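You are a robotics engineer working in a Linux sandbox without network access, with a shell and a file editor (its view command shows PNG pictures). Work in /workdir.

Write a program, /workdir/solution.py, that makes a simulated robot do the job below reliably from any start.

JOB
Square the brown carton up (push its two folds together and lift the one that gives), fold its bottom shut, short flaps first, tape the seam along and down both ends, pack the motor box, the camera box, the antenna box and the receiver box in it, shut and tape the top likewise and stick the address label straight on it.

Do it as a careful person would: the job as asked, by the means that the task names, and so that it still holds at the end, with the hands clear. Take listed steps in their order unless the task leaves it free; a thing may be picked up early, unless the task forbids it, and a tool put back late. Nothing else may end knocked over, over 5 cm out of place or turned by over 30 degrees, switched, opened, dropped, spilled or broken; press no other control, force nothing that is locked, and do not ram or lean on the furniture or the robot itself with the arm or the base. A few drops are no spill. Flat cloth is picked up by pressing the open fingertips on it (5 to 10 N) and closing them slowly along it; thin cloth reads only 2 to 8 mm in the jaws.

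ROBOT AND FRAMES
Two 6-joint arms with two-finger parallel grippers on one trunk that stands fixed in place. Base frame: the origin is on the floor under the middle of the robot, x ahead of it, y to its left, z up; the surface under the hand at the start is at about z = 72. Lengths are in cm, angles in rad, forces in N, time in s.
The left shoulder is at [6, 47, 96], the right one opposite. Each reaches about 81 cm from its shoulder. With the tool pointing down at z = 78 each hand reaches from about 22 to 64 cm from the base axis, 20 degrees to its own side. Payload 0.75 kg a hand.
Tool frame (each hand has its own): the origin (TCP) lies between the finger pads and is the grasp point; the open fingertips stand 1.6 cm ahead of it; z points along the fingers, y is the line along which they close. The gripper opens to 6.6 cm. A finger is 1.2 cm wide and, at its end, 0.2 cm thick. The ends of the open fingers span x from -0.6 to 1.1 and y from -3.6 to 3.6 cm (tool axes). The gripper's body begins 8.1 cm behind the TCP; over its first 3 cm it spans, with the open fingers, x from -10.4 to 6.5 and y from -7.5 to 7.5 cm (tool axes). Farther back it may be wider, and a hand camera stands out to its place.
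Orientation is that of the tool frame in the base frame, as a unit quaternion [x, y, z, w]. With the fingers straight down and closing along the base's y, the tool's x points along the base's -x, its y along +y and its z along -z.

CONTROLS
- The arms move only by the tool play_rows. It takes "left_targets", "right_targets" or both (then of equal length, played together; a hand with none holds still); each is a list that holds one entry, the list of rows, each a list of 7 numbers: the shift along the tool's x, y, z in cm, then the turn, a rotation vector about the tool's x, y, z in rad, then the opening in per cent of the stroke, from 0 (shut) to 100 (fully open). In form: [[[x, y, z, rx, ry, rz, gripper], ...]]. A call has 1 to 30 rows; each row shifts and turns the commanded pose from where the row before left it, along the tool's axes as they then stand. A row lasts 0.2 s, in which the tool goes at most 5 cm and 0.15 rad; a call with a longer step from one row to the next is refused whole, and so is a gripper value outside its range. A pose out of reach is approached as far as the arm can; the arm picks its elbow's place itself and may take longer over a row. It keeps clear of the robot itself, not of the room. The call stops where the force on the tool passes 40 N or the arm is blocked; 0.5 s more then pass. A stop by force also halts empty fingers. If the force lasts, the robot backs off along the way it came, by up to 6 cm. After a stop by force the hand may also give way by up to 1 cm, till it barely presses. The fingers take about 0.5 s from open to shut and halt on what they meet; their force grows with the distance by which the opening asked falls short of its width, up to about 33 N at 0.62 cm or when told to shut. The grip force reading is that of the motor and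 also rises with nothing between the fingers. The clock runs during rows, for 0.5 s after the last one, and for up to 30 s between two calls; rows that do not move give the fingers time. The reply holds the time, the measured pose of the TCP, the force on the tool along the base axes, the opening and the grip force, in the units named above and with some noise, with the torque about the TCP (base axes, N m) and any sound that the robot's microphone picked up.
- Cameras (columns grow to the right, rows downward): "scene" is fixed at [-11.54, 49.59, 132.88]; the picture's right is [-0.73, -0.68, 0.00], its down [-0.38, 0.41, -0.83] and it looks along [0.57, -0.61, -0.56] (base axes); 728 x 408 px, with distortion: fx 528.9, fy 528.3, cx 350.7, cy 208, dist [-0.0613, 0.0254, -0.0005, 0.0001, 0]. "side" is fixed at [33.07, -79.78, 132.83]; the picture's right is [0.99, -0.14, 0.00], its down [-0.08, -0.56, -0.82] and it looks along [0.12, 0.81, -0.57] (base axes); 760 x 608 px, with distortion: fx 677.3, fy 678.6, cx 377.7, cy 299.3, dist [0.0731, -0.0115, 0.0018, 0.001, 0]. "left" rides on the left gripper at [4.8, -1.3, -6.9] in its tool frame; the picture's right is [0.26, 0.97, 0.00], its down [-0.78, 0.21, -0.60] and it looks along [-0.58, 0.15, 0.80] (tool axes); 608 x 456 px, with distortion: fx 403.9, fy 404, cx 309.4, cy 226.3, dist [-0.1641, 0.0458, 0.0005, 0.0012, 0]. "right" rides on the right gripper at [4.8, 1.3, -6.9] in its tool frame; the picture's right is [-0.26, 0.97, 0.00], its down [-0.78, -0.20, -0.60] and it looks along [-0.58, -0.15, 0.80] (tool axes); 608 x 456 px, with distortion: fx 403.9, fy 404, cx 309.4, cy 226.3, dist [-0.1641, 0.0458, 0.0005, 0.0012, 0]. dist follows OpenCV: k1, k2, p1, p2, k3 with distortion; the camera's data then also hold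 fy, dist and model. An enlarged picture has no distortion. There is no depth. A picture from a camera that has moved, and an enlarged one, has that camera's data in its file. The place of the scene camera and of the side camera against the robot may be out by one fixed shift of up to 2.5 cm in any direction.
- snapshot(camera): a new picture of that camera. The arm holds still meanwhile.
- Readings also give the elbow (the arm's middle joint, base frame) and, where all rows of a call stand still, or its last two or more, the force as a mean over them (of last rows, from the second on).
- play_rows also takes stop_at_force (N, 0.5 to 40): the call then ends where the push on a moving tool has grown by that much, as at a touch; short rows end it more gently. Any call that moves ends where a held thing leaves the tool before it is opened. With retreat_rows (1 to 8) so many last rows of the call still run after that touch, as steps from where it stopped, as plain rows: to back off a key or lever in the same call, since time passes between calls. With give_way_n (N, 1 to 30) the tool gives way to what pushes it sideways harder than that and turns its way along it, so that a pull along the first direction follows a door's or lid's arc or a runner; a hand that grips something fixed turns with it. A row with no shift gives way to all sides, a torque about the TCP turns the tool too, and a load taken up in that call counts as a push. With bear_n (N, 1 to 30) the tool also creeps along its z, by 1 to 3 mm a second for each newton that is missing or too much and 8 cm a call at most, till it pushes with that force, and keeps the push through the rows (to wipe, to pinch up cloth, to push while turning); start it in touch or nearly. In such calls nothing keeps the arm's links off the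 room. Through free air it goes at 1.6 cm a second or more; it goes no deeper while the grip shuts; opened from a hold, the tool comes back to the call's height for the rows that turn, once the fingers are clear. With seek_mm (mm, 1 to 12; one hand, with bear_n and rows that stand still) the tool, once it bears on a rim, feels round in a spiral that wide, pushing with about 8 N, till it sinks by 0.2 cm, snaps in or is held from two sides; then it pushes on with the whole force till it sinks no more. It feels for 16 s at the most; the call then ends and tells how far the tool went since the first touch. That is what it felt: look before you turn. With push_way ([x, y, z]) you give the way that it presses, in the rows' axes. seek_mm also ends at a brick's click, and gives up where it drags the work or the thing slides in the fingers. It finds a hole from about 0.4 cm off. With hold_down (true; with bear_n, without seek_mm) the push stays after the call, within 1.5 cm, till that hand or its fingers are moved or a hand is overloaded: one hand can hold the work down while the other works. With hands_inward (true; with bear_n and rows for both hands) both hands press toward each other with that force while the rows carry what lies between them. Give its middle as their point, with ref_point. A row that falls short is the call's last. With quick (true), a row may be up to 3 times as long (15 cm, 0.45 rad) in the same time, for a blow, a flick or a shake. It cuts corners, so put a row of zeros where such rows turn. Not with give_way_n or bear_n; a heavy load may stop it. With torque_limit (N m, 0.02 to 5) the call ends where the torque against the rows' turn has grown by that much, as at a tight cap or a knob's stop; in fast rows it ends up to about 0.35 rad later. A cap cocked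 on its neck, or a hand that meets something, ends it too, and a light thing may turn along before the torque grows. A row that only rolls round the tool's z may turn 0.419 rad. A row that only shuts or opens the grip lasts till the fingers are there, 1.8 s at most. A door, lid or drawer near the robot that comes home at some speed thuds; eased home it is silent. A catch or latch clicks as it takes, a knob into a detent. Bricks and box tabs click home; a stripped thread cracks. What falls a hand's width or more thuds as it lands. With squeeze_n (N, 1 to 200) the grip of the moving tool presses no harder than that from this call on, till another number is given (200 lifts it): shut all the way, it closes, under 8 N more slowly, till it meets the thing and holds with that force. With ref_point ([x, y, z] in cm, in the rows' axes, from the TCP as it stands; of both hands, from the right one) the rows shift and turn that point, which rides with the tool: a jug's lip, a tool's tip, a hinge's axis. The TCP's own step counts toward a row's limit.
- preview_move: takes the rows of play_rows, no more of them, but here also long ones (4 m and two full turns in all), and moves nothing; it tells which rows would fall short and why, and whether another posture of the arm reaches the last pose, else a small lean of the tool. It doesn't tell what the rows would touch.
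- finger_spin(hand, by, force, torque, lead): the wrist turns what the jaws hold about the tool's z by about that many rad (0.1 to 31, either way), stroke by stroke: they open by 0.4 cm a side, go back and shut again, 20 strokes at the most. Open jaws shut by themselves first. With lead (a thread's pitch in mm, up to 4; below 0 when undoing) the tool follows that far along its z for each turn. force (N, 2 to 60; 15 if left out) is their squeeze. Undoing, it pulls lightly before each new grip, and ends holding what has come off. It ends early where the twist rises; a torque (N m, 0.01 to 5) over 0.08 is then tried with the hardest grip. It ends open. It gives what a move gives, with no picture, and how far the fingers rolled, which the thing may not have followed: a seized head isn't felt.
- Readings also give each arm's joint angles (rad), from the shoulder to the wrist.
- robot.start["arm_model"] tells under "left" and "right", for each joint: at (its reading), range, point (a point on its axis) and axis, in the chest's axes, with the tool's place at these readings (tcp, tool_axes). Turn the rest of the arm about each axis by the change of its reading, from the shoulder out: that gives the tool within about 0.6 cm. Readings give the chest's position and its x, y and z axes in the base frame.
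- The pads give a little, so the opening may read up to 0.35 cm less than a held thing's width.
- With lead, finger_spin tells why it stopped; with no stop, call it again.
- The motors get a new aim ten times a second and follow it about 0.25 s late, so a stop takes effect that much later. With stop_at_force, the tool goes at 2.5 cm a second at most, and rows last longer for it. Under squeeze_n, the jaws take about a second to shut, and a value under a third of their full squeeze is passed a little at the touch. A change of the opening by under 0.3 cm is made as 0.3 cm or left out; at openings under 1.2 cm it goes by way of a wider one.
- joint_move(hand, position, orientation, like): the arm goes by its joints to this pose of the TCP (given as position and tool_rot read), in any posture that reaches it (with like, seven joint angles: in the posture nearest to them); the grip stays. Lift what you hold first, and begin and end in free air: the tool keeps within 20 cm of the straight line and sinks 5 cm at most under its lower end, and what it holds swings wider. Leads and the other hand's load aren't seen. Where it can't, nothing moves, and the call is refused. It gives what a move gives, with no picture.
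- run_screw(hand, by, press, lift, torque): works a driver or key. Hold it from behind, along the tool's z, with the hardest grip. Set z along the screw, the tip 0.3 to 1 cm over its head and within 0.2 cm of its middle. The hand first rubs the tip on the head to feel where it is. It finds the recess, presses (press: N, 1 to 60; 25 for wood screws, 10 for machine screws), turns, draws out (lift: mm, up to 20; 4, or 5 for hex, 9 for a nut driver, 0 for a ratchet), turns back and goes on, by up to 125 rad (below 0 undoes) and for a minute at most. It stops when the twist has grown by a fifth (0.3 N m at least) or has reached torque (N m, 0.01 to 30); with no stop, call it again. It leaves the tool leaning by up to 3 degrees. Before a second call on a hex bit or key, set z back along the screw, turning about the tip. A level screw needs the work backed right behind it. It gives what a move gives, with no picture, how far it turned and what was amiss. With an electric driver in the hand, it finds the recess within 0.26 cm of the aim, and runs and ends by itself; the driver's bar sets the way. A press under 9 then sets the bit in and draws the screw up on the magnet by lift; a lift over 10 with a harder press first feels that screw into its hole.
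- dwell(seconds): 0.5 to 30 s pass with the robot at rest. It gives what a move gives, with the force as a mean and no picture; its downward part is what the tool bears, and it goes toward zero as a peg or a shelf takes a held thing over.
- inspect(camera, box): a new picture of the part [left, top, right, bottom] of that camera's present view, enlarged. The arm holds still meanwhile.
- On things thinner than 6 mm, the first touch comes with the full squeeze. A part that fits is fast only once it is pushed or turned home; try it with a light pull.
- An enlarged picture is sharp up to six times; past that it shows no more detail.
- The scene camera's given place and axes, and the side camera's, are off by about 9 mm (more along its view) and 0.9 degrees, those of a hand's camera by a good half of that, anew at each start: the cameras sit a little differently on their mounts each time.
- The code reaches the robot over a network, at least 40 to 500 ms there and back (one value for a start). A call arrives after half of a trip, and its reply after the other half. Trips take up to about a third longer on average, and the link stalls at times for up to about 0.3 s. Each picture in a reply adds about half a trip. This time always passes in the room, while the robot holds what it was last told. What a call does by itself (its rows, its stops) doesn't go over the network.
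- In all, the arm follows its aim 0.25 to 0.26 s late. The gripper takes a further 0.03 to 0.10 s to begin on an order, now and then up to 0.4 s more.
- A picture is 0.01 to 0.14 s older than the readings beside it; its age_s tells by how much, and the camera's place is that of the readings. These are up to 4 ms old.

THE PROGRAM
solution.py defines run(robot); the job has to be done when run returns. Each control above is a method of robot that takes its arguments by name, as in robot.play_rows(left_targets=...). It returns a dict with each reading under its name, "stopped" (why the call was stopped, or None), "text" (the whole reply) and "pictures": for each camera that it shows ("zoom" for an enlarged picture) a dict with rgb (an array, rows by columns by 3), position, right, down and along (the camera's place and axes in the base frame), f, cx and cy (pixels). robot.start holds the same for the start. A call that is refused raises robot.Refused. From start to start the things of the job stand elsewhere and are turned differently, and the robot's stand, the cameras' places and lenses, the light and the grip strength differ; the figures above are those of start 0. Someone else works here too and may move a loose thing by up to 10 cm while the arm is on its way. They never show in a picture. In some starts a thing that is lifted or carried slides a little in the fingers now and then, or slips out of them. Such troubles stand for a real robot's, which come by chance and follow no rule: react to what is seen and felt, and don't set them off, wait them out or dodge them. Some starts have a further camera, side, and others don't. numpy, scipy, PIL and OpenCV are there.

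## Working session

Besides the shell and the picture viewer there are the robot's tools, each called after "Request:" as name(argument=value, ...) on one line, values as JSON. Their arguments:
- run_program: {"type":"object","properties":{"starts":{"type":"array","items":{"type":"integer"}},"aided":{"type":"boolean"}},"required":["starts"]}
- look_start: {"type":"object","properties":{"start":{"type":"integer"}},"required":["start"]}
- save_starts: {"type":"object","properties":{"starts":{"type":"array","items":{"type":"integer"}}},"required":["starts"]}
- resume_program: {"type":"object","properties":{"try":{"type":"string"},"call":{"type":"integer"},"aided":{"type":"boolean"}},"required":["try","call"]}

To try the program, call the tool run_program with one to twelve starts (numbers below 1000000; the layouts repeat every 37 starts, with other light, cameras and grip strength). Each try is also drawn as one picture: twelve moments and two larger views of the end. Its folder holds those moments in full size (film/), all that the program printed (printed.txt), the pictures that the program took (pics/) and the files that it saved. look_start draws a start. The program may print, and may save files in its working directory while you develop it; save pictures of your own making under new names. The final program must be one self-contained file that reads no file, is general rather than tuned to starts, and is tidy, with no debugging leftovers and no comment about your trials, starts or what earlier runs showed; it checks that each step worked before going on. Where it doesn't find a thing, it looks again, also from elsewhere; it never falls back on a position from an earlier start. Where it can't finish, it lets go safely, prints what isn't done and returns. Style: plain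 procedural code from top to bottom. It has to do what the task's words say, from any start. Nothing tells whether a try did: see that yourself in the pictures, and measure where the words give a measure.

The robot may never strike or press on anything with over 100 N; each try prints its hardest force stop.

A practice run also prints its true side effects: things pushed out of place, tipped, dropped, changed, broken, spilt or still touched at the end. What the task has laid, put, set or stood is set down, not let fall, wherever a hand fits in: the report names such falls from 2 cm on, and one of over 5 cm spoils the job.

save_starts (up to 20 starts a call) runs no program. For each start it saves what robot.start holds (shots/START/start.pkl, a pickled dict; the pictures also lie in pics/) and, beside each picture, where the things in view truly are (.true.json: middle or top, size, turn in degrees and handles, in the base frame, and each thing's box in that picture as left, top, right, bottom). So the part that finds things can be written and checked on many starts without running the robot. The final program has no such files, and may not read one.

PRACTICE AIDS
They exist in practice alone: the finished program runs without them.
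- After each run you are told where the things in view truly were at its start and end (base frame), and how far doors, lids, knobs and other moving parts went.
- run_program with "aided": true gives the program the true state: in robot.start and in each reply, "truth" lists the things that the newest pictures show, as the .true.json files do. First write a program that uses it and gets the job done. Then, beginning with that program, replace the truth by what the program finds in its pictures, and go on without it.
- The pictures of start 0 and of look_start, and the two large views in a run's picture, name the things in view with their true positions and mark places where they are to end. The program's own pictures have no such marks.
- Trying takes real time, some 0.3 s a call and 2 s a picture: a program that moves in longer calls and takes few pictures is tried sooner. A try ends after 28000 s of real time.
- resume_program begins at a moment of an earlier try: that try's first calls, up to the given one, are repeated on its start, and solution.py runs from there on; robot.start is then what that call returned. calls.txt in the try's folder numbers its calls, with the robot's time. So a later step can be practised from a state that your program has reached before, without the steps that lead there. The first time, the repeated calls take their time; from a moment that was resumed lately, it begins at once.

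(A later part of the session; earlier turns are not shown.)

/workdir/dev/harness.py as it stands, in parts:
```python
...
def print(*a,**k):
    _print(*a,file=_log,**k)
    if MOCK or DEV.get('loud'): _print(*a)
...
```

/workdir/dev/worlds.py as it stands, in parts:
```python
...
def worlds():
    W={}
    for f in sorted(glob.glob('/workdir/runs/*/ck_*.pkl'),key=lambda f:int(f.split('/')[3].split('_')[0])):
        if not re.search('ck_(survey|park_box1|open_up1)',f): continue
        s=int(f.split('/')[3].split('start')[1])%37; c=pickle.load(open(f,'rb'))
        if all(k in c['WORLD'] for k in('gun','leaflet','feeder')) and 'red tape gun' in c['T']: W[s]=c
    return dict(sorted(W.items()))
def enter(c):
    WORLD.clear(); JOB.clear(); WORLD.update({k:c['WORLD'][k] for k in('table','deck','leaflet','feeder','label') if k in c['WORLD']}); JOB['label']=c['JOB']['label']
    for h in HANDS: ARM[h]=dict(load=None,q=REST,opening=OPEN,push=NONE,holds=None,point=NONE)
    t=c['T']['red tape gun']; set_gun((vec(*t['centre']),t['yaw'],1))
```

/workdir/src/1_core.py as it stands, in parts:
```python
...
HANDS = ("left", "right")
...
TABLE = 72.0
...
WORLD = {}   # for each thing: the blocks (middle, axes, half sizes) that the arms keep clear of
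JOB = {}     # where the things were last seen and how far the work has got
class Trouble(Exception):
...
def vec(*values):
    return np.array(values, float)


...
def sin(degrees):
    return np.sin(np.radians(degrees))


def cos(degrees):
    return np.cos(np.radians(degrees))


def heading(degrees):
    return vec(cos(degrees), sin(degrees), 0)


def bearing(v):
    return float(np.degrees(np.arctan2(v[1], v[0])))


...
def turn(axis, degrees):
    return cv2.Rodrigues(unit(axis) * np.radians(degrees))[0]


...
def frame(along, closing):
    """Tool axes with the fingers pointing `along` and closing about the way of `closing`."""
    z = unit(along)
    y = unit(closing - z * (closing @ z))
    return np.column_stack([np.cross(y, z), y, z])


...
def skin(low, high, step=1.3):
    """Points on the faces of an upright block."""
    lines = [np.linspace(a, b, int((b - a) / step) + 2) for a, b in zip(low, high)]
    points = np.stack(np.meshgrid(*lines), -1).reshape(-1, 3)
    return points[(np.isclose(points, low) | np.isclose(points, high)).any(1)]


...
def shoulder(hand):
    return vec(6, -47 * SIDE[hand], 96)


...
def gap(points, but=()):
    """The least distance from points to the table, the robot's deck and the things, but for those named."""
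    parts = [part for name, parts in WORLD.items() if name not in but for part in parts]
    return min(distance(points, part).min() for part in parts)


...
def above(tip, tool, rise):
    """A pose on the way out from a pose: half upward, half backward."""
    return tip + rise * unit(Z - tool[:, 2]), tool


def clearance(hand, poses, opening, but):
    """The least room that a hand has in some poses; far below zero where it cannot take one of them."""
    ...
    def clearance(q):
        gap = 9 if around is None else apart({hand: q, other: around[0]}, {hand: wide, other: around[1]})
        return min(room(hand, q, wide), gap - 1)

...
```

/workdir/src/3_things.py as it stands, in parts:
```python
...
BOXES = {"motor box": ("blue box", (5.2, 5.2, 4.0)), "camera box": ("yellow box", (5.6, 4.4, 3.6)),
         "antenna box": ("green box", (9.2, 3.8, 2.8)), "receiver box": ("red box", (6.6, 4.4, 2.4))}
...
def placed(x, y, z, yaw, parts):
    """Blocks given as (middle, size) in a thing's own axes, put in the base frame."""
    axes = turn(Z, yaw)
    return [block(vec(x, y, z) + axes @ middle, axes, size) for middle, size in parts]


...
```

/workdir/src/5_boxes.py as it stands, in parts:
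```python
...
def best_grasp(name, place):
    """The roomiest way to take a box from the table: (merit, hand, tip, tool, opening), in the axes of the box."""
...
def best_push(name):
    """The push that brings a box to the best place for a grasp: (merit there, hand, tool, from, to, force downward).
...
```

```bash
cd /workdir && ls runs/139_start999 runs/139_start999/film && ls runs/139_start999/pics | wc -l && cat src/5_boxes.py
```

```text
runs/139_start999:
calls.txt
film
film.png
pics
printed.txt
solution.py

runs/139_start999/film:
00_0s.png
01_64s.png
02_117s.png
03_166s.png
04_239s.png
05_337s.png
06_521s.png
07_728s.png
08_899s.png
09_1056s.png
10_1305s.png
11_1457s.png
254
# ---------------------------------------------------------------- the boxes

PARKING = [vec(x, y, DECK) for x in (3.5, 13.5) for y in (4.8, -4.8, -14.4)]


def locate_box(name, hands):
    middle = JOB[name][0]
    hand = min(hands, key=lambda hand: norm(middle - shoulder(hand)) + 5 * SIDE[hand])
    return locate(name, lambda views, radius: find_box(name, views, middle, radius), [hand], middle + 2 * Z, 30)


def box_pose(place, tip, tool):
    """A pose given in the axes of a box that stands at a place (middle of its foot, yaw), put in the base frame."""
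    middle, yaw = place
    return middle + turn(Z, yaw) @ tip, turn(Z, yaw) @ tool


def best_grasp(name, place):
    """The roomiest way to take a box from the table: (merit, hand, tip, tool, opening), in the axes of the box."""
    size = vec(*BOXES[name][1])
    options = []
    for across, skew, roll, tilt, slide, spare in itertools.product(
            (X, -X, Y, -Y), (0, -18, 18), (0, -13, 13), (0, -20, 20, -35, 35, -48, 48), (0, -1, 1), (2.4, 1.3)):
        closing, along = turn(Z, skew) @ across, np.cross(across, Z)
        wide = abs(across @ size) / cos(skew) / cos(roll) + 2 * abs(sin(skew))
        if wide < 5.8:
            tool = turn(along, roll) @ frame(np.cross(closing, Z) * sin(tilt) - Z * cos(tilt), closing)
            opening = min(wide + spare, OPEN)
            tip = (Z * max(size[2] - 2.2, 0.95, 0.8 + opening / 2 * abs(sin(roll)))
                   + along * (slide * (abs(along @ size) / 2 - 1.4) + along @ tool[:, 2]))
            awkward = 0.01 * abs(tilt) + 0.25 * abs(slide) + 0.02 * abs(skew) + 0.04 * abs(roll)
            options.append((0.5 * (opening - wide) - awkward, tip, tool, opening))
    best = (-9.0, None, None, None, None)
    for (merit, tip, tool, opening), hand in itertools.product(sorted(options, key=lambda option: -option[0]), HANDS):
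        if merit + 1.5 > best[0]:
            clear = clearance(hand, [above(*box_pose(place, tip, tool), rise) for rise in (0, 3, 6)], opening, (name, "carton"))
            if clear > 0.15:
                merit += min(clear, 1.5) - 0.1 * (box_pose(place, tip, tool)[1][:, 0] @ vec(1, 0, 1) > 0)
                best = max(best, (merit, hand, tip, tool, opening), key=lambda option: option[0])
    return best


def best_push(name):
    """The push that brings a box to the best place for a grasp: (merit there, hand, tool, from, to, force downward).

    Where the fingers have no room behind the box, they bear on its top and draw it along.
    """
    (middle, yaw), size = JOB[name], vec(*BOXES[name][1])
    points = middle + skin(size * (-0.5, -0.5, 0), size * (0.5, 0.5, 1)) @ turn(Z, yaw).T
    best = (-9.0, None, None, None, None, None)
    for way in map(heading, range(0, 360, 30)):
        if middle[0] + 6 * way[0] < min(middle[0], 38) or min(gap(points + k * way, (name, "table", "carton")) - min(0.8, 0.2 * k) for k in (2, 4, 6)) < 0:
            continue
        rim = (size[:2] / 2 / (np.abs(way @ turn(Z, yaw))[:2] + 1e-6)).min()
        pushes = []
        for hand, tilt, azimuth, roll in itertools.product(HANDS, (-25, -10, 10, 25, 38, 48), (-50, -25, 0, 25, 50), (0, 90, -90)):
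            lean = bearing(middle - shoulder(hand)) + azimuth
            tool = frame(heading(lean) * sin(tilt) - Z * cos(tilt), heading(lean + 90 + roll))
            behind = middle + Z - (rim + 1.5 + max(0, -way @ tool[:, 2]) * 1.5 * size[2]) * way
            for start, force in [(behind, 0)] * (tilt > 0) + [(middle + size[2] * Z - 0.6 * way, 6)] * (tilt < 20):
                poses = [above(start, tool, rise) for rise in (0, 3, 6)] + [(start + 4 * way, tool), (start + 7.5 * way, tool)]
                clear = clearance(hand, poses, 0, (name, "carton"))
                if clear > 0.8 and (force or clearance(hand, poses[:2], 0, ("carton",)) > 0.3):
                    pushes.append((min(clear, 2) - 0.02 * abs(tilt) - force, hand, tool, start, start + 7.5 * way, force))
        if pushes:
            push = max(pushes, key=lambda push: push[0])[1:]
            merit = best_grasp(name, (middle + 5 * way, yaw))[0] - 0.5 * (gap(points + 5 * way, set(WORLD) - {"carton"}) < 0.5) - 0.15 * push[-1]
            best = max(best, (merit, *push), key=lambda option: option[0])
    return best


def reach_alone(hand, tip, tool, opening):
    travel({hand: (inverse(hand, tip, tool), opening), OTHER[hand]: (REST, OPEN)})


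def push_box(hand, tool, start, end, force):
    back = end + (0.2 * Z if force else unit(start - end))
    reach_alone(hand, *above(start, tool, 6), 0)
    go(hand, *above(start, tool, 1.5))
    settle(hand)
    move({hand: at(start, push=-force * Z)}, {hand: at(end)}, speed=1.2)
    move({hand: at(back, push=NONE)}, {hand: at(*above(back, tool, 6))})


def take_box(name, views, hand, tip, tool, opening):
    """Take a box by a grasp given in its axes and lift it clear."""
    size, (middle, yaw) = vec(*BOXES[name][1]), JOB[name]
    reach_alone(hand, *above(*box_pose(JOB[name], tip, tool), 6), opening)
    found = find_box(name, views + [dict(picture(hand), close=True)], middle, 3)
    turned = wrap(JOB[name][1] - yaw, 90 if size[0] == size[1] else 180)
    if not found or norm(JOB[name][0] - middle) > 1.2 or abs(turned) > 15:
        raise Trouble(f"the {name} is no longer where it was")
    JOB[name] = JOB[name][0], yaw + turned
    grasp = box_pose(JOB[name], tip, tool)
    go(hand, *above(*grasp, 3))
    settle(hand)
    go(hand, *grasp, speed=1.2)
    grip(hand, 0, 4)
    check_hold(hand, name)
    ARM[hand].update(load=(skin(size * (-0.5, -0.5, 0), size * (0.5, 0.5, 1)) - tip) @ tool, holds=(name, tip, tool, opening))
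    WORLD.pop(name, None)
    go(hand, *above(*grasp, 6), speed=1.5)
    check_hold(hand, name)


def check_hold(hand, name):
    if width(hand) < 1.5:
        raise Trouble(f"the {hand} hand does not hold the {name}")


def put_on_deck(hand):
    """Set the box that a hand holds on the robot's deck; the back row is filled first, to leave room for a hand that leans."""
    name, tip, tool, opening = ARM[hand]["holds"]
    size, options = vec(*BOXES[name][1]), []
    for (rank, middle), yaw in itertools.product(enumerate(PARKING), range(0, 360, 45)):
        poses = [above(*box_pose((middle, yaw), tip, tool), rise) for rise in (0, 6)]
        if clearance(hand, poses, opening, ("deck",)) > 0.7:
            askew = 20 * (yaw % 90 > 0) + 4 * (yaw % 180 > 0 and size[0] > size[1])
            options.append((effort(inverse(hand, *poses[1]), ARM[hand]["q"]) + 3 * max(0, poses[1][1][0, 2]) + askew + 5 * rank, (middle, yaw)))
    if not options:
        raise Trouble(f"there is no room for the {name} on the deck")
    place = min(options, key=lambda option: option[0])[1]
    tip, tool = box_pose(place, tip, tool)
    reach({hand: at(tip + 6 * Z, tool)})
    go(hand, tip + 1.5 * Z)
    go(hand, tip - 0.1 * Z, speed=0.7)
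    check_hold(hand, name)
    release(hand, opening)
    JOB[name], WORLD[name] = place, placed(*place[0], place[1], [(Z * size[2] / 2, size)])
    go(hand, *above(tip, tool, 6))


def park_box():
    """Put the box that is easiest to take on the robot's deck, out of the carton's way and in reach of the right hand."""
    name = max(BOXES, key=lambda name: best_grasp(name, JOB[name])[0] if JOB[name][0][2] == TABLE else -99)
    for pushes in range(4):
        views = locate_box(name, HANDS)
        if JOB[name][0][2] == DECK:
            return
        merit, hand, tip, tool, opening = best_grasp(name, JOB[name])
        better, *push = best_push(name) if merit < 1.6 and pushes < 3 else (merit,)
        if better < merit + 0.4:
            break
        push_box(*push)
    if hand is None:
        raise Trouble(f"no hand can get at the {name}")
    take_box(name, views, hand, tip, tool, opening)
    put_on_deck(hand)
```

View /workdir/runs/139_start1009/film.png

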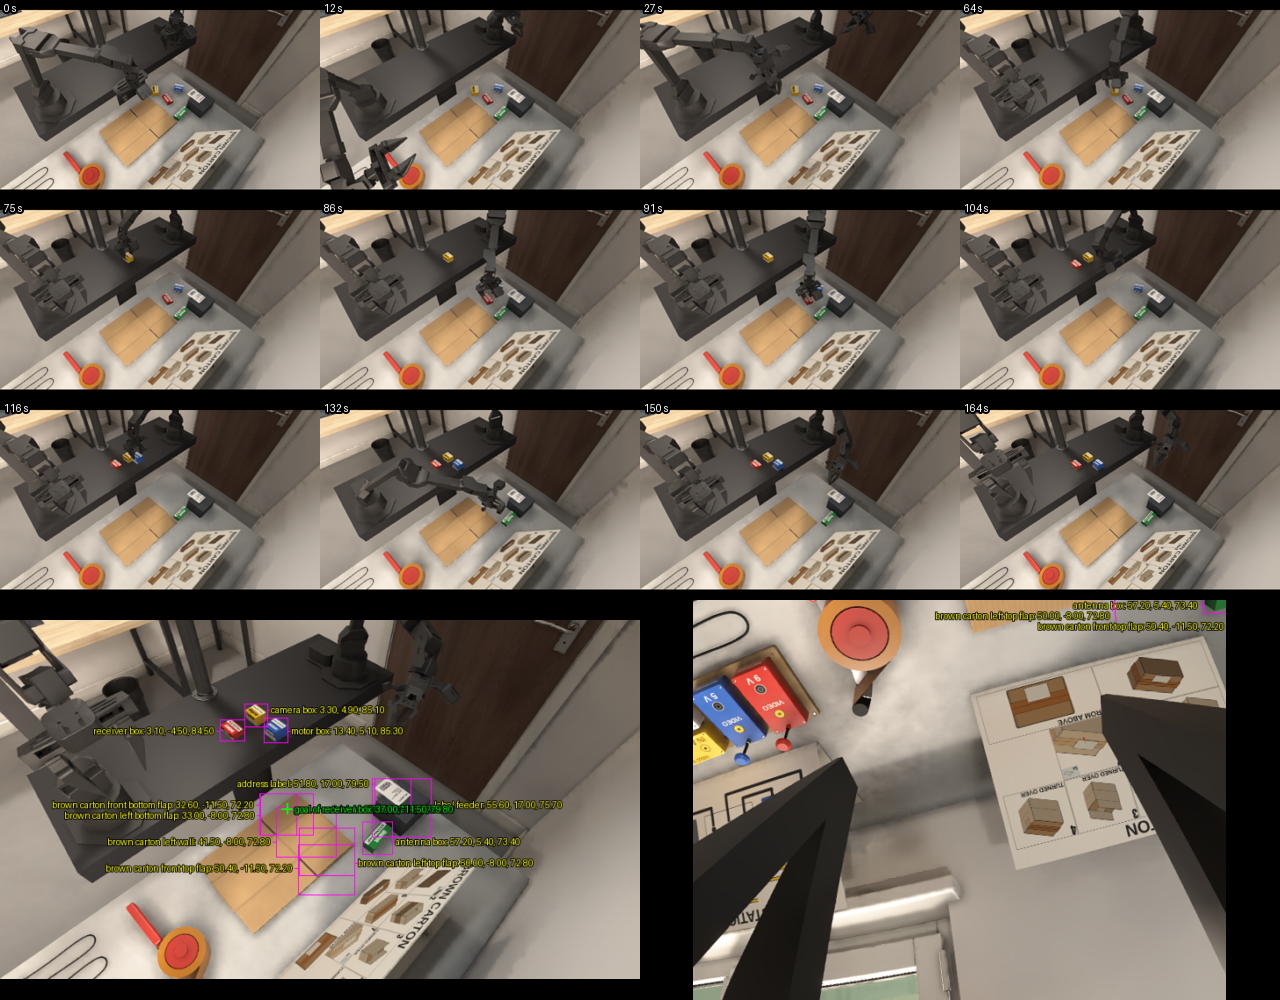

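```bash
cd /workdir && cat dev/worlds.py dev/ex && grep -ln "best_grasp\|best_push" dev/*.py && cat src/4_find.py && cat runs/139_start1009/calls.txt | tail -25
```

```text
import pickle,glob
def worlds():
    W={}
    for f in sorted(glob.glob('/workdir/runs/*/ck_*.pkl'),key=lambda f:int(f.split('/')[3].split('_')[0])):
        if not re.search('ck_(survey|park_box1|open_up1)',f): continue
        s=int(f.split('/')[3].split('start')[1])%37; c=pickle.load(open(f,'rb'))
        if all(k in c['WORLD'] for k in('gun','leaflet','feeder')) and 'red tape gun' in c['T']: W[s]=c
    return dict(sorted(W.items()))
def enter(c):
    WORLD.clear(); JOB.clear(); WORLD.update({k:c['WORLD'][k] for k in('table','deck','leaflet','feeder','label') if k in c['WORLD']}); JOB['label']=c['JOB']['label']
    for h in HANDS: ARM[h]=dict(load=None,q=REST,opening=OPEN,push=NONE,holds=None,point=NONE)
    t=c['T']['red tape gun']; set_gun((vec(*t['centre']),t['yaw'],1))
#!/bin/bash
# ex script.py : run a script in the sources' own namespace
cd /workdir/dev; python3 -c "
exec(open('ld.py').read())
exec(compile(open('$1').read().replace('from ld import *',''),'$1','exec'))" "${@:2}"
dev/t18.py
dev/t25.py
dev/t7.py
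# ---------------------------------------------------------------- looking

SIGHT = {hand: frame(vec(-0.43, -0.12 * SIDE[hand], 0.9), Y) for hand in HANDS}
SURVEY = {
    "left": [(0.78, 0.15, 1.3, 0.42, 1.1, 1.03), (0.77, 0.53, 0.82, 0.11, 1.68, 0.44), (0.65, 0.6, 1.08, 0.06, 1.23, -0.9),
             (0.86, 0.19, 1.18, -0.58, 1.79, -1.64), (0.99, 0.34, 1.65, -1.13, 1.08, -0.97), (0.91, 0.19, 1.77, -0.53, 0.74, -0.89),
             (-0.03, 0.02, 1.83, 0.98, 1.67, 0.28), (-0.45, 0.14, 2.23, 1.61, 1.62, 0.32)],
    "right": [(0.82, 0.2, 1.48, -0.1, 1.56, 1.27), (0.21, 0.03, 1.75, 0.89, 1.37, 1.0), (-0.14, 0.06, 1.6, 1.15, 1.26, 1.27),
              (-0.36, 0.51, 1.62, 1.42, 1.83, 0.97), (-0.44, 0.07, 1.52, 0.26, 2.0, -0.37), (0.16, 0.02, 2.07, 0.86, 1.04, -0.89),
              (0.74, 0.12, 1.47, -0.1, 1.21, -0.61), (0.64, 0.59, 0.84, 0.22, 1.54, -0.29)]}


def viewpoint(hand, point, far, around, used, line):
    """The nearest free posture from which a hand's camera sees a point, not close to the places used before.

    Where a line is given, the camera looks along it from its own end if it can.
    """
    options = []
    for slope, azimuth, roll in itertools.product((48, 60, 72), range(0, 360, 30), range(0, 360, 30)):
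        eye = point + far * (cos(slope) * heading(azimuth) + sin(slope) * Z)
        tool = frame(point - eye, heading(roll + 15)) @ SIGHT[hand].T
        q = inverse(hand, eye - tool @ LENS[hand], tool)
        if q is not None and ease(hand, q) > 0.2 and abs(q[3]) < 2 and all(norm(eye - other) > far / 2 for other in used):
            askew = 0.01 * abs(slope - 60) if line is None else 0.05 * slope + 0.04 * abs(wrap(azimuth - bearing(SIDE[hand] * line)))
            options.append((effort(q, ARM[hand]["q"]) + askew, eye, q))
    other_arm = cKDTree(np.vstack(body(OTHER[hand], around, OPEN)))
    for _, eye, q in sorted(options, key=lambda option: option[0]):
        sight = np.linspace(point, eye, 12)
        if (room(hand, q, OPEN) > 3 and other_arm.query(np.vstack(body(hand, q, OPEN) + [sight[4:]]))[0].min() > 5.5
                and gap(sight[2:], ("carton", "gun")) > 1):
            return q, eye
    return None, None


def locate(name, find, hands, point, far, line=None):
    """Look at a point with some hands' cameras till `find` makes out the thing, each time from elsewhere and farther off."""
    used, views = [], []
    for more in (0, 6, 14, 20):
        postures = {hand: ARM[hand]["q"] if hand in hands or busy(hand) else REST for hand in HANDS}
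        ready = []
        for hand in hands:
            q, eye = viewpoint(hand, point, far + more, postures[OTHER[hand]], used, line)
            if q is not None:
                postures[hand], ready, used = q, ready + [hand], used + [eye]
        travel({hand: (q, OPEN) for hand, q in postures.items() if not busy(hand)})
        views = [view for view in views if view["hand"] not in ready] + [picture(hand) for hand in ready]
        if views and find(views, 12 + more):
            return views
    raise Trouble(f"the {name} is not to be seen")


def look_round():
    """Calibrate the arms from pictures all round the table and find the things in them."""
    WORLD["unseen"] = [block((50, 0, TABLE), np.eye(3), (80, 200, 22)), block((80, 0, TABLE), np.eye(3), (36, 200, 56))]
    views = []
    for order in (1, -1):
        for postures in list(zip(*SURVEY.values()))[::order]:
            travel({hand: (np.array(q) - (0, 0.1 * (order < 0), 0, 0, 0, 0), OPEN) for hand, q in zip(HANDS, postures)})
            views += [picture(hand) for hand in HANDS]
        points = calibrate(views)
        if points is not None:
            break
    else:
        raise Trouble("the pictures do not show enough to calibrate the arms")
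    searches = {"label": (find_label, "left", vec(55, 16, LABEL_HEIGHT), 22), "gun": (find_gun, "right", vec(50, -55, TABLE), 22),
                "flat carton": (find_flat_carton, "right", vec(44, -22, TABLE), 22)}
    searches.update({name: (partial(find_box, name), "left", vec(43, 12, TABLE), 32) for name in BOXES})
    for name, (find, hand, middle, radius) in searches.items():
        if not find(views, middle, radius):
            locate(name, lambda views, _: find(views, middle, radius), [hand], middle, 42)
    del WORLD["unseen"]
    WORLD["leaflet"] = [find_leaflet(points)]


67 118.6 s play_rows
68 120.0 s play_rows
69 121.2 s play_rows
70 124.1 s play_rows
71 124.1 s snapshot
72 128.4 s play_rows
73 128.5 s snapshot
74 129.9 s play_rows
75 131.9 s play_rows
76 133.9 s play_rows
77 138.1 s play_rows
78 138.2 s snapshot
79 141.3 s play_rows
80 143.3 s play_rows
81 145.3 s play_rows
82 147.5 s play_rows
83 147.6 s snapshot
84 150.2 s play_rows
85 152.4 s play_rows
86 154.5 s play_rows
87 156.6 s play_rows
88 156.7 s snapshot
89 159.8 s play_rows
90 161.7 s play_rows
91 163.8 s play_rows
```

```bash
cd /workdir && sed -n 1,330p src/1_core.py
```

```text
"""Put up a flat carton, tape its bottom, pack four boxes, tape its top and label it.

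Lengths are in cm and forces in N. A hand's pose is (place of the fingertips, tool axes as columns).
On the carton, u runs along the seam toward the right hand and v across it, away from the robot.
"""
import itertools
import re
from functools import partial

import cv2
import numpy as np
from scipy.optimize import least_squares, minimize
from scipy.spatial import cKDTree
from scipy.spatial.transform import Rotation

HANDS = ("left", "right")
OTHER = {"left": "right", "right": "left"}
SIDE = {"left": -1.0, "right": 1.0}
X, Y, Z = np.eye(3)
NONE = np.zeros(3)

TABLE = 72.0
DECK, DECK_FRONT = 83.3, 20.0
OPEN, TIP = 6.6, 1.6
UPPER_ARM, FOREARM, HAND_LENGTH, KINK = 30.58, 30.0, 21.58, 0.1962
LOWEST = np.array([-1.5, -1.815, 0.035, -3.054, -1.833, -3.054])
HIGHEST = np.array([1.8, 1.222, 3.107, 3.054, 2.199, 3.054])
STIFFNESS = np.array([66, 250, 290, 25, 100, 5]) * 100.0
FRICTION = np.array([0.0015, 0.0115, 0.0095, 0.004, 0.005, 0.003])
FLANGE = np.array([[0.0, 0, 1], [0, 1, 0], [-1, 0, 0]])
REST = np.array([0.25, -0.35, 1.9, 0.0, 1.3, 0.25])

LINK = {}    # the robot and its last reply
ARM = {}     # for each hand: its aim, its calibration and what it holds
WORLD = {}   # for each thing: the blocks (middle, axes, half sizes) that the arms keep clear of
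JOB = {}     # where the things were last seen and how far the work has got


class Trouble(Exception):
    """A step did not go as planned."""


# ---------------------------------------------------------------- geometry

def vec(*values):
    return np.array(values, float)


def unit(v):
    return v / np.linalg.norm(v)


def norm(v):
    return float(np.linalg.norm(v))


def sin(degrees):
    return np.sin(np.radians(degrees))


def cos(degrees):
    return np.cos(np.radians(degrees))


def heading(degrees):
    return vec(cos(degrees), sin(degrees), 0)


def bearing(v):
    return float(np.degrees(np.arctan2(v[1], v[0])))


def wrap(degrees, period=360):
    return (degrees + period / 2) % period - period / 2


def turn(axis, degrees):
    return cv2.Rodrigues(unit(axis) * np.radians(degrees))[0]


def turn_of(axes):
    return Rotation.from_matrix(axes).as_rotvec()


def frame(along, closing):
    """Tool axes with the fingers pointing `along` and closing about the way of `closing`."""
    z = unit(along)
    y = unit(closing - z * (closing @ z))
    return np.column_stack([np.cross(y, z), y, z])


def block(middle, axes, size):
    return np.asarray(middle, float), axes, np.asarray(size, float) / 2


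def corners(part):
    middle, axes, half = part
    return middle + (np.array(list(itertools.product((-1, 1), repeat=3))) * half) @ axes.T


def skin(low, high, step=1.3):
    """Points on the faces of an upright block."""
    lines = [np.linspace(a, b, int((b - a) / step) + 2) for a, b in zip(low, high)]
    points = np.stack(np.meshgrid(*lines), -1).reshape(-1, 3)
    return points[(np.isclose(points, low) | np.isclose(points, high)).any(1)]


def distance(points, part):
    middle, axes, half = part
    beyond = np.abs((points - middle) @ axes) - half
    return np.linalg.norm(np.maximum(beyond, 0), axis=-1) + np.minimum(beyond.max(-1), 0)


# ---------------------------------------------------------------- the arms

def shoulder(hand):
    return vec(6, -47 * SIDE[hand], 96)


def about(axis, angle):
    return cv2.Rodrigues(axis * angle)[0]


def chain(hand, q):
    """The fingertips, the tool's axes, and a point and the axis of each joint."""
    s, base = SIDE[hand], shoulder(hand)
    waist = about(Z, s * q[0])
    elbow = base + waist @ about(Y, q[1] + KINK) @ Z * UPPER_ARM
    forearm = waist @ about(Y, q[1] + q[2] - np.pi / 2)
    wrist = elbow + FOREARM * forearm[:, 0]
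    rolled = forearm @ about(X, s * q[3])
    flange = rolled @ about(Y, q[4]) @ about(X, s * q[5])
    points = np.array([base, base, elbow, wrist, wrist, wrist])
    axes = np.array([s * Z, waist[:, 1], waist[:, 1], s * forearm[:, 0], rolled[:, 1], s * flange[:, 0]])
    return wrist + HAND_LENGTH * flange[:, 0], flange @ FLANGE, points, axes


def forward(hand, q):
    return chain(hand, q)[:2]


def levers(hand, q, point=NONE):
    """How a point of the tool moves and how the tool turns with each joint."""
    tip, tool, points, axes = chain(hand, q)
    return np.cross(axes, tip + tool @ point - points).T, axes.T


def inverse(hand, tip, tool, near=None):
    """Joint angles for a pose, or None where it lies out of reach or past a joint's limit."""
    s = SIDE[hand]
    wrist = tip - HAND_LENGTH * tool[:, 2] - shoulder(hand)
    reach, radius = norm(wrist), np.hypot(wrist[0], wrist[1])
    if not 10 < reach < UPPER_ARM + FOREARM - 0.4:
        return None
    waist = np.arctan2(wrist[1], wrist[0])
    lift = np.arctan2(radius, wrist[2]) - np.arccos((UPPER_ARM**2 + reach**2 - FOREARM**2) / (2 * UPPER_ARM * reach))
    dip = np.arctan2(UPPER_ARM * np.cos(lift) - wrist[2], radius - UPPER_ARM * np.sin(lift))
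    m = (about(Z, waist) @ about(Y, dip)).T @ tool @ FLANGE.T
    q = vec(s * waist, lift - KINK, dip - lift + KINK + np.pi / 2, s * np.arctan2(m[1, 0], -m[2, 0]),
            np.arccos(np.clip(m[0, 0], -1, 1)), s * np.arctan2(m[0, 1], m[0, 2]))
    jumps = near is not None and np.abs(q - near).max() > 1.2
    return None if jumps or (q < LOWEST + 0.05).any() or (q > HIGHEST - 0.05).any() else q


def ease(hand, q):
    """How far a posture stays from the limits of reach, of the joints and of a straight wrist."""
    stretch = UPPER_ARM + FOREARM - norm(chain(hand, q)[2][3] - shoulder(hand))
    return min((q - LOWEST).min(), (HIGHEST - q).min(), q[4] - 0.1, stretch / 10)


def effort(q0, q1):
    return norm((q1 - q0) * (1, 1, 1, 0.4, 0.4, 0.25))


def read_pose(hand):
    reply = LINK["reply"]
    tool = Rotation.from_quat(reply[hand + "_tool_rot"]).as_matrix()
    return np.array(reply[hand + "_position"]) + TIP * tool[:, 2], tool


def read_joints(hand):
    return np.array(LINK["reply"][hand + "_joint angles"])[[0, 1, 3, 4, 5, 6]]


def joints(hand):
    return read_joints(hand) + ARM[hand]["offset"]


def pose(hand):
    return forward(hand, joints(hand))


def aim(hand):
    return forward(hand, ARM[hand]["q"])


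def width(hand):
    return LINK["reply"][hand + "_width"]


def lag(hand):
    return ARM[hand]["q"] - joints(hand)


def busy(hand):
    return ARM[hand]["load"] is not None or ARM[hand]["push"].any()


def connect(robot):
    LINK.update(robot=robot, reply=robot.start)
    WORLD["table"] = [block((0, 0, TABLE - 20), np.eye(3), (400, 400, 40))]
    WORLD["deck"] = [block((DECK_FRONT - 25, 0, DECK - 10), np.eye(3), (50, 130, 20))]
    for hand in HANDS:
        ARM[hand] = dict(offset=np.zeros(6), mount=np.zeros(6), bias=np.zeros(6), friction=FRICTION.copy(), trails=[],
                         opening=min(width(hand), OPEN), load=None, holds=None, point=NONE)
        anchor(hand)


def anchor(hand):
    """After a stop the robot takes the measured pose for its aim; follow suit."""
    ARM[hand].update(sent=read_pose(hand), q=joints(hand), way=np.zeros(6), trim=np.zeros(6), push=NONE)


# ---------------------------------------------------------------- keeping clear

def hand_shape(hand, opening):
    """The convex parts of a hand as points in the tool's axes, from the fingertips."""
    fingers = [np.array([(x * min(0.55 + 0.33 * d, 2.9), s * (opening / 2 + y), -d)
                         for d in np.arange(0, 9.4, 0.77) for x in (-1, 0, 1) for y in (0.05 * d, min(0.2 + 0.4 * d, 2.55))])
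               for s in (-1, 1)]
    lens = 1.3 * SIDE[hand]
    return fingers + [skin((-2, -7.5, -11.9), (2, 7.5, -9.3), 1.6), skin((3.5, lens - 1.2, -10.6), (6.5, lens + 1.2, -8.9)),
                      skin((-12, -2.3, -15.6), (-6.5, 2.3, -10.9), 1.9), skin((-4.3, -3, -23), (2, 3, -11), 2.5)]


SHAPES = {}
LIMB = skin((-2.5, -2.8, -3), (2.5, 2.8, 30), 3)


def body(hand, q, opening):
    """The convex parts of an arm, with what it holds, as points in the base frame."""
    key = hand, round(opening * 4) / 4
    if key not in SHAPES:
        SHAPES[key] = hand_shape(*key)
    tip, tool, points, axes = chain(hand, q)
    load = ARM[hand]["load"]
    parts = [tip + part @ tool.T for part in SHAPES[key]] + [points[2] + LIMB @ frame(points[3] - points[2], axes[1]).T]
    return parts if load is None else parts + [tip + load @ tool.T]


def gap(points, but=()):
    """The least distance from points to the table, the robot's deck and the things, but for those named."""
    parts = [part for name, parts in WORLD.items() if name not in but for part in parts]
    return min(distance(points, part).min() for part in parts)


def room(hand, q, opening, but=()):
    return gap(np.vstack(body(hand, q, opening)), but)


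def above(tip, tool, rise):
    """A pose on the way out from a pose: half upward, half backward."""
    return tip + rise * unit(Z - tool[:, 2]), tool


def clearance(hand, poses, opening, but):
    """The least room that a hand has in some poses; far below zero where it cannot take one of them."""
    qs = [inverse(hand, tip, tool) for tip, tool in poses]
    if any(q is None or ease(hand, q) < 0.06 for q in qs) or np.abs(np.diff(qs, axis=0)).max(initial=0) > 1:
        return -99.0
    if min(part[:, 2].min() for part in body(hand, qs[0], opening)[2:]) < TABLE + 0.7:
        return -99.0
    return min(room(hand, q, opening, (*but, "table")) for q in qs)


def apart(qs, openings):
    left, right = (np.vstack(body(hand, qs[hand], openings[hand])) for hand in HANDS)
    return min(cKDTree(left).query(right, distance_upper_bound=9)[0].min(), 9)


def between(hand, q0, q1, step=4.4, swing=0.13):
    """Postures on the way from q0 to q1, with no more than one row between any two."""
    count = 1
    while True:
        qs = [q0 + (q1 - q0) * k / count for k in range(count + 1)]
        poses = [forward(hand, q) for q in qs]
        worst = max(max(norm(a[0] - b[0]) / step, norm(a[1] - b[1]) / 1.414 / swing) for a, b in zip(poses, poses[1:]))
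        if worst <= 1:
            return qs[1:]
        count = int(count * worst) + 1


def detours(hand, q):
    """Postures that lie above a posture, or back from it."""
    tip, tool = forward(hand, q)
    home = unit((shoulder(hand) - tip) * (1, 1, 0))
    shifts = [7 * Z, 5 * Z - 6 * tool[:, 2], 14 * Z, 12 * Z + 10 * home, 22 * Z + 8 * home]
    found = [inverse(hand, tip + shift, tool, q) for shift in shifts]
    return [q] + [other for other in found if other is not None]


def route(hand, goal, opening, around=None):
    """A free way from the present aim to a posture; `around` is where the other arm stands, if it counts."""
    start, other = ARM[hand]["q"], OTHER[hand]
    wide = max(opening, ARM[hand]["opening"])

    def clearance(q):
        gap = 9 if around is None else apart({hand: q, other: around[0]}, {hand: wide, other: around[1]})
        return min(room(hand, q, wide), gap - 1)

    ends = [(forward(hand, q)[0], clearance(q) - 0.4) for q in (start, goal)]
    legs = {}

    def free(q, margin):
        tip = forward(hand, q)[0]
        return clearance(q) >= min([margin] + [gap + 0.2 * norm(tip - place) for place, gap in ends])

    def leg(a, b, margin):
        key = a.tobytes(), b.tobytes(), margin
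        if key not in legs:
            qs = between(hand, a, b) if norm(a - b) > 1e-6 else []
            legs[key] = qs if all(free(q, margin) for q in qs[1::2] + qs[::2]) else None
        return legs[key]

    ways = []
    for a, b in itertools.product(detours(hand, start), detours(hand, goal)):
        high = (a + b) / 2 - vec(0, 0.45, 0.1, 0, 0, 0)
        ways += [[start, a, b, goal], [start, a, high, b, goal], [start, a, REST, b, goal]]
    for margin, way in itertools.product((2.2, 1.2), sorted(ways, key=lambda way: sum(map(effort, way, way[1:])))):
        if all(leg(a, b, margin) is not None for a, b in zip(way, way[1:])):
```

```bash
cd /workdir && cat dev/t25.py; cat dev/ld.py; cat src/9c_job.py; grep -n "BOXES =" -A6 src/3_things.py; grep -n "def find_leaflet" -A28 src/3_things.py; grep -n "def find_label" -A32 src/3_things.py
```

```text
from ld import *
c=pickle.load(open('/workdir/runs/127_start23/ck_end.pkl','rb')); ARM.update(c['ARM']); WORLD.update(c['WORLD']); JOB.update(c['JOB'])
print(JOB['antenna box'],{k:v for k,v in JOB.items() if 'box' in k})
t=time.process_time(); print(best_grasp('antenna box',JOB['antenna box'])[:2]); print(time.process_time()-t)
t=time.process_time(); print(best_push('antenna box')); print(time.process_time()-t)
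name='antenna box'
(middle, yaw), size = JOB[name], vec(*BOXES[name][1])
points = middle + skin(size * (-0.5, -0.5, 0), size * (0.5, 0.5, 1)) @ turn(Z, yaw).T
print(list(WORLD))
for d in range(0,360,30):
    way=heading(d); g=[gap(points + k * way, (name, "table", "carton")) for k in (0,2,4,6)]
    res=[]
    for hand, tilt, azimuth, roll in itertools.product(HANDS, (-25,-10, 0,10,25), (-50, -25, 0, 25, 50), (0, 90, -90)):
        lean = bearing(middle - shoulder(hand)) + azimuth
        tool = frame(heading(lean) * sin(tilt) - Z * cos(tilt), heading(lean + 90 + roll))
        start=middle + size[2] * Z - 0.6 * way
        poses = [above(start, tool, rise) for rise in (0, 3, 6)] + [(start + 4 * way, tool), (start + 7.5 * way, tool)]
        res.append((round(clearance(hand, poses, 0, (name, "carton")),2),hand,tilt,azimuth,roll))
    print(d,np.round(g,1),sorted(res)[::-1][:3])
"load the sources as one namespace: from ld import *"
import glob,pickle,json,sys,time
for _f in sorted(glob.glob('/workdir/src/[0-9]*.py')): exec(compile(open(_f).read(),_f,'exec'),globals())
np.set_printoptions(precision=2,suppress=True,linewidth=200)
def things(s):
    T={}
    for f in sorted(glob.glob(f'/workdir/shots/{s}/pics/*.true.json')):
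        for t in json.load(open(f))['things']: T[t['name']]=t
    return T
class Still:
    def __init__(s,r): s.start=r
    def snapshot(s,camera): return s.start
def plates(c):
    out=[]
    for f in carton_faces(c):
        a,b=f[1]-f[0],f[3]-f[0]; ax=np.column_stack([unit(a),unit(b),unit(np.cross(a,b))]); out.append(block(f.mean(0),ax,(norm(a),norm(b),0.36)))
    return out
PN=['Nw','Nf','Nu','Rw','Rf','Ru','Fw','Ff','Fu','Lw','Lf','Lu']; BN=['f-','f+','rail','lens','D405','wrist','arm','load']
def touch(hand,tip,tool,opening,c,skip=1.5):
    ARM.setdefault(hand,dict(load=None)); q=inverse(hand,tip,tool)
    if q is None: return 'None'
    best=[]
    for n,part in zip(BN,body(hand,q,opening)):
        if n[0]=='f': part=part[(tip-part)@tool[:,2]>skip]
        best+=[(distance(part,p).min(),n,m) for p,m in zip(plates(c),PN)]
    f=min(b for b in best if b[1][0]=='f'); r=min(b for b in best if b[1][0]!='f')
    return 'e%.2f q6 %.1f %s/%s %.1f %s/%s %.1f'%(ease(hand,q),q[5],f[1],f[2],f[0],r[1],r[2],r[0])
def report(tag,stage,c,skip=1.5):
    qs={h:inverse(h,*stage[h][:2]) for h in stage}
    t=[touch(h,*stage[h][:2],stage[h][2] or 0,c,skip) for h in stage]
    print(tag,' | '.join(t),'| apart %.1f'%apart(qs,{h:stage[h][2] or 0 for h in HANDS}) if len(qs)==2 and all(q is not None for q in qs.values()) else '')
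def CART(x=39.5,y=-10,yaw=-90,**k): return {**dict(x=x,y=y,yaw=yaw,lying=False,shear=90,**UNFOLDED),**k}


# ---------------------------------------------------------------- the job

def back_off(hand):
    """Take a hand a little way out of where it is, by the first straight move that is in reach."""
    tip, tool = aim(hand)
    for way in (unit(Z - tool[:, 2]), Z, -tool[:, 2], unit(shoulder(hand) + 20 * Z - tip)):
        if straight(hand, ARM[hand]["q"], [(tip, tool, 0, NONE), (tip + 10 * way, tool, 0, NONE)], [6]):
            return go(hand, tip + 10 * way, speed=1.5)


def note_loss(hand):
    """Where a thing has left a hand, expect it below that hand."""
    name, (tip, tool) = ARM[hand]["holds"][0], pose(hand)
    x, y, _ = tip + tool @ ARM[hand]["load"].mean(0)
    JOB[name], JOB[name + " slipped"] = (vec(x, y, DECK if x < DECK_FRONT else TABLE), 0), True
    ARM[hand].update(load=None, holds=None, point=NONE)


def let_go():
    """Take the pressure off, back both hands away and put down what they hold."""
    for hand in HANDS:
        if ARM[hand]["holds"] and width(hand) < 1.5:
            note_loss(hand)
    loose = {hand: at(opening=min(width(hand) + 2, OPEN) if ARM[hand]["load"] is None else None, push=NONE) for hand in HANDS}
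    move(loose, loose, loose)
    for hand in HANDS:
        back_off(hand)
    for hand in HANDS:
        if ARM[hand]["holds"] == ("gun",):
            lay_gun_down()
        elif ARM[hand]["holds"]:
            put_on_deck(hand)


def attempt(step, *args):
    """Do a step; where it goes wrong, get the hands clear and begin it again."""
    for tries_left in (3, 2, 1, 0):
        try:
            return step(*args)
        except (Trouble, LINK["robot"].Refused) as trouble:
            print(f"{step.__name__.replace('_', ' ')}: {trouble}")
            if step is not let_go:
                attempt(let_go)
            if not tries_left:
                raise Trouble(trouble) from None


def make_room():
    attempt(look_round)
    JOB["gun home"] = JOB["gun"]
    while any(JOB[name][0][2] == TABLE for name in BOXES):
        attempt(park_box)


def put_carton_up():
    attempt(open_up)
    choose_bench(12.9, 67.3)
    attempt(stand_up)


def tape_seam():
    attempt(tape_half)
    swap_ends()
    attempt(tape_half)


def pack_boxes():
    attempt(turn_over)
    for name in PACKING:
        attempt(pack_box, name)


def run(robot):
    connect(robot)
    shut = partial(attempt, fold_flaps)
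    steps = [("finding the things", make_room), ("squaring the carton up", put_carton_up), ("folding its bottom shut", shut),
             ("taping the bottom", tape_seam), ("packing the boxes", pack_boxes), ("shutting the top", shut),
             ("taping the top", tape_seam), ("sticking the label on", partial(attempt, stick_label))]
    try:
        while steps:
            steps[0][1]()
            del steps[0]
        attempt(travel, {hand: (REST, OPEN) for hand in HANDS})
    except Trouble as trouble:
        print(f"Stopped, because {trouble}. Not done: {', '.join(name for name, _ in steps) or 'going to rest'}.")
3:BOXES = {"motor box": ("blue box", (5.2, 5.2, 4.0)), "camera box": ("yellow box", (5.6, 4.4, 3.6)),
4-         "antenna box": ("green box", (9.2, 3.8, 2.8)), "receiver box": ("red box", (6.6, 4.4, 2.4))}
5-LENGTH, BREADTH, HEIGHT, CARD, TOP = 22.74, 15.66, 10.1, 0.36, 5.3
6-SHORT_FLAP, LONG_FLAP = 6.84, 7.6
7-FLAPS = ("near", "right", "far", "left")
8-UNFOLDED = dict.fromkeys((*FLAPS, "under"), 0)
9-LABEL_HEIGHT, GUN_HEIGHT = 79.5, 74.9
176:def find_leaflet(points):
177-    """The tall leaflet at the back, as a block behind the leaning plane that holds the most landmarks."""
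178-    points = np.array([point for point in points if point[0] > 55 and abs(point[1] + 15) < 45 and gap(point[None]) > 1.8]).reshape(-1, 3)
179-    planes = []
180-    for yaw in range(-40, 41, 2):
181-        depths = points @ turn(Z, yaw) @ turn(Y, 20) @ X
182-        planes += [(np.sum(np.abs(depths - depth) < 0.6), yaw, depth) for depth in depths[::10]]
183-    count, yaw, depth = max(planes, default=(0, 0, 0))
184-    if count < 40:
185-        return block((80, -15, TABLE), np.eye(3), (36, 70, 56))
186-    axes = turn(Z, yaw) @ turn(Y, 20)
187-    local = points @ axes
188-    left = np.percentile(local[np.abs(local[:, 0] - depth) < 0.6, 1], 95) + 3
189-    foot = (TABLE - depth * axes[2, 0]) / axes[2, 2]
190-    return block(axes @ vec(depth + 10, left - 23, foot + 13), axes, (20, 46, 32))
191-
192-
110:def find_label(views, middle, radius, least=0.45):
111-    """Look for the label on its feeder; its yaw points toward the feeder."""
112-    def parts(x, y, yaw):
113-        return placed(x, y, LABEL_HEIGHT, yaw, [((0, 0, 0), (9, 6, 0.05)), ((4.15, 0, -3.75), (10.9, 11.7, 7.5))])
114-
115-    patches = [("white", 1.5, 0, 6, 6, 1.5), ("dark", 7.2, 0, 5, 11.5, 1), ("dark", 2, 4.5, 6, 2.6, 0.5), ("dark", 2, -4.5, 6, 2.6, 0.5)]
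116-    guess = spot(views, LABEL_HEIGHT, patches, middle, radius, range(-50, 51, 5))
117-    found, quality = fit(views, lambda *x: [(colour, [corners(part)]) for colour, part in zip(("white", "dark"), parts(*x))],
118-                         guess, (0.6, 0.6, 4))
119-    if quality < least or not in_view(views, parts(*found)[:1]):
120-        return False
121-    WORLD["label"], WORLD["feeder"] = parts(*found)[:1], placed(*found[:2], LABEL_HEIGHT, found[2], [((3.8, 0, -3.75), (12, 11.8, 7.5))])
122-    JOB["label"] = vec(*found[:2], LABEL_HEIGHT), found[2]
123-    return True
124-
125-
126-def gun_frame(origin, yaw, up):
127-    """The origin and axes of the lying tape gun: x runs from the handle to the roller, z points up (1) or down (-1) from its open side."""
128-    return origin, turn(Z, yaw) * (1, up, up)
129-
130-
131-def gun_layers(origin, axes):
132-    """The tape gun's coloured parts as seen from above; where its side plate lies on top, it hides most of the roll."""
133-    def drum(radius, low, high):
134-        points = np.vstack([vec(3.85, 1, z * axes[2, 2]) + radius * CIRCLE for z in (low, high)])
135-        points[:, 1] = points[:, 1].clip(min=-9 if axes[2, 2] > 0 else 2.3)
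136-        return origin + points @ axes.T
137-
138-    handle = corners(block(origin + axes @ vec(-8.55, -1.6, 0), axes, (12.6, 2.1, 3.4)))
139-    return [("red", [drum(3.55, 2.4, 2.5), handle]), ("orange", [drum(5.4, -2.4, 2.4)])]
140-
141-
142-def gun_parts(origin, axes):
```

```bash
cd /workdir && cat > dev/t45.py <<'E'
exec(open('worlds.py').read())
W=worlds(); print(sorted(W))
c=W[10]; enter(c)
for k in('leaflet','feeder','label'): print(k,[(p[0],round(bearing(p[1][:,0])),p[2]*2) for p in WORLD[k]])
name='antenna box'; size=vec(*BOXES[name][1])
for mid in [(51.8,4.8),(57.2,5.4),(56.7,5.4),(57.7,5.6),(57.5,6)]:
    place=(vec(*mid,TABLE),-85); JOB[name]=place; WORLD[name]=placed(*place[0], place[1], [(Z * size[2] / 2, size)])
    t=time.process_time(); g=best_grasp(name,place); t1=time.process_time(); p=best_push(name); print(mid,g[:2],round(t1-t,1),p[:2],p[3:],round(time.process_time()-t1,1))
(middle, yaw)=JOB[name]=(vec(57.2,5.4,TABLE),-85)
points = middle + skin(size * (-0.5, -0.5, 0), size * (0.5, 0.5, 1)) @ turn(Z, yaw).T
for d in range(0,360,30):
    way=heading(d); g=[gap(points + k * way, (name, "table", "carton")) for k in (0,2,4,6)]
    res=[]
    for hand, tilt, azimuth, roll in itertools.product(HANDS, (-25,-10, 0,10,25,38,48), (-50, -25, 0, 25, 50), (0, 90, -90)):
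        lean = bearing(middle - shoulder(hand)) + azimuth
        tool = frame(heading(lean) * sin(tilt) - Z * cos(tilt), heading(lean + 90 + roll))
        start=middle + size[2] * Z - 0.6 * way
        poses = [above(start, tool, rise) for rise in (0, 3, 6)] + [(start + 4 * way, tool), (start + 7.5 * way, tool)]
        res.append((round(clearance(hand, poses, 0, (name, "carton")),2),hand,tilt,azimuth,roll))
    print(d,np.round(g,1),sorted(res)[::-1][:3])
E
dev/ex t45.py
```

```text
[0, 1, 2, 3, 4, 5, 6, 7, 8, 9, 10, 11, 12, 13, 14, 15, 16, 17, 18, 19, 20, 21, 22, 23, 24, 25, 26, 27, 28, 29, 30, 31, 32, 33, 34, 35, 36]
leaflet [(array([ 81.44, -20.46,  80.8 ]), -4, array([20., 46., 32.]))]
feeder [(array([55.8 , 16.5 , 75.75]), 0, array([12. , 11.8,  7.5]))]
label [(array([52.  , 16.49, 79.5 ]), 0, array([9.  , 6.  , 0.05]))]Traceback (most recent call last):
  File "<string>", line 3, in <module>
    exec(compile(open('t45.py').read().replace('from ld import *',''),'t45.py','exec'))
    ~~~~^^^^^^^^^^^^^^^^^^^^^^^^^^^^^^^^^^^^^^^^^^^^^^^^^^^^^^^^^^^^^^^^^^^^^^^^^^^^^^^
  File "t45.py", line 8, in <module>
    t=time.process_time(); g=best_grasp(name,place); t1=time.process_time(); p=best_push(name); print(mid,g[:2],round(t1-t,1),p[:2],p[3:],round(time.process_time()-t1,1))
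                                                                               ~~~~~~~~~^^^^^^
  File "/workdir/src/5_boxes.py", line 67, in best_push
    merit = best_grasp(name, (middle + 5 * way, yaw))[0] - 0.5 * (gap(points + 5 * way, set(WORLD) - {"carton"}) < 0.5) - 0.15 * push[-1]
                                                                  ~~~^^^^^^^^^^^^^^^^^^^^^^^^^^^^^^^^^^^^^^^^^^^
  File "/workdir/src/1_core.py", line 254, in gap
    return min(distance(points, part).min() for part in parts)
ValueError: min() iterable argument is empty
```

```bash
cd /workdir && sed -i "s/^c=W\[10\]; enter(c)/c=W[10]; enter(c); WORLD['carton']=[block((41.5,-19,72.5),np.eye(3),(25,38,1))]/" dev/t45.py && dev/ex t45.py
```

```text
[0, 1, 2, 3, 4, 5, 6, 7, 8, 9, 10, 11, 12, 13, 14, 15, 16, 17, 18, 19, 20, 21, 22, 23, 24, 25, 26, 27, 28, 29, 30, 31, 32, 33, 34, 35, 36]
leaflet [(array([ 81.44, -20.46,  80.8 ]), -4, array([20., 46., 32.]))]
feeder [(array([55.8 , 16.5 , 75.75]), 0, array([12. , 11.8,  7.5]))]
label [(array([52.  , 16.49, 79.5 ]), 0, array([9.  , 6.  , 0.05]))]
(51.8, 4.8) (np.float64(1.6832047795723448), 'left') 0.4 (np.float64(2.1999999999999997), 'left') (array([56.9,  4.8, 73. ]), array([49.4,  4.8, 73. ]), 0) 4.0
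(57.2, 5.4) (-9.0, None) 0.9 (-9.0, None) (None, None, None) 0.7
(56.7, 5.4) (-9.0, None) 0.9 (-9.0, None) (None, None, None) 0.7
(57.7, 5.6) (-9.0, None) 0.6 (-9.0, None) (None, None, None) 0.4
(57.5, 6) (-9.0, None) 0.5 (-9.0, None) (None, None, None) 0.4
0 [0.5 0.5 0.6 0.8] [(-99.0, 'right', 48, 50, 90), (-99.0, 'right', 48, 50, 0), (-99.0, 'right', 48, 50, -90)]
30 [ 0.5 -0.5 -1.3 -1.7] [(np.float64(-1.7), 'left', 38, 0, 0), (np.float64(-1.78), 'left', 38, 25, 0), (np.float64(-1.85), 'left', 38, -25, 0)]
60 [ 0.5 -1.3 -2.8 -2.8] [(np.float64(-2.41), 'left', 25, 0, 90), (np.float64(-2.41), 'left', 25, 0, -90), (np.float64(-2.42), 'left', 25, -25, 90)]
90 [ 0.5 -1.5 -2.8 -2.8] [(np.float64(-3.08), 'left', 25, 25, 90), (np.float64(-3.08), 'left', 25, 25, -90), (np.float64(-3.16), 'left', 25, 25, 0)]
120 [ 0.5 -1.3 -2.8 -2.8] [(np.float64(-2.12), 'left', 25, 25, 0), (np.float64(-2.27), 'left', 38, 25, 0), (np.float64(-2.29), 'left', 48, 25, 0)]
150 [ 0.5 -0.5 -1.5 -2.6] [(np.float64(-0.17), 'left', 38, 25, 0), (np.float64(-0.25), 'left', 48, 25, 0), (np.float64(-0.26), 'left', 25, 25, 0)]
180 [0.5 0.5 0.5 0.4] [(np.float64(1.44), 'left', 25, 25, 0), (np.float64(1.27), 'left', 25, 25, 90), (np.float64(1.27), 'left', 25, 25, -90)]
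210 [0.5 1.5 2.5 3.4] [(np.float64(1.15), 'left', 25, 25, 0), (np.float64(1.01), 'left', 25, 25, 90), (np.float64(1.01), 'left', 25, 25, -90)]
240 [0.5 2.2 3.9 5.7] [(np.float64(0.42), 'left', 38, 25, 0), (np.float64(0.22), 'left', 38, 25, 90), (np.float64(0.22), 'left', 38, 25, -90)]
270 [0.5 2.5 4.5 6.5] [(np.float64(-1.05), 'left', 38, 0, 0), (np.float64(-1.06), 'left', 38, 0, 90), (np.float64(-1.06), 'left', 38, 0, -90)]
300 [0.5 2.2 3.9 5.7] [(-99.0, 'right', 48, 50, 90), (-99.0, 'right', 48, 50, 0), (-99.0, 'right', 48, 50, -90)]
330 [0.5 1.5 2.5 3.7] [(-99.0, 'right', 48, 50, 90), (-99.0, 'right', 48, 50, 0), (-99.0, 'right', 48, 50, -90)]
```

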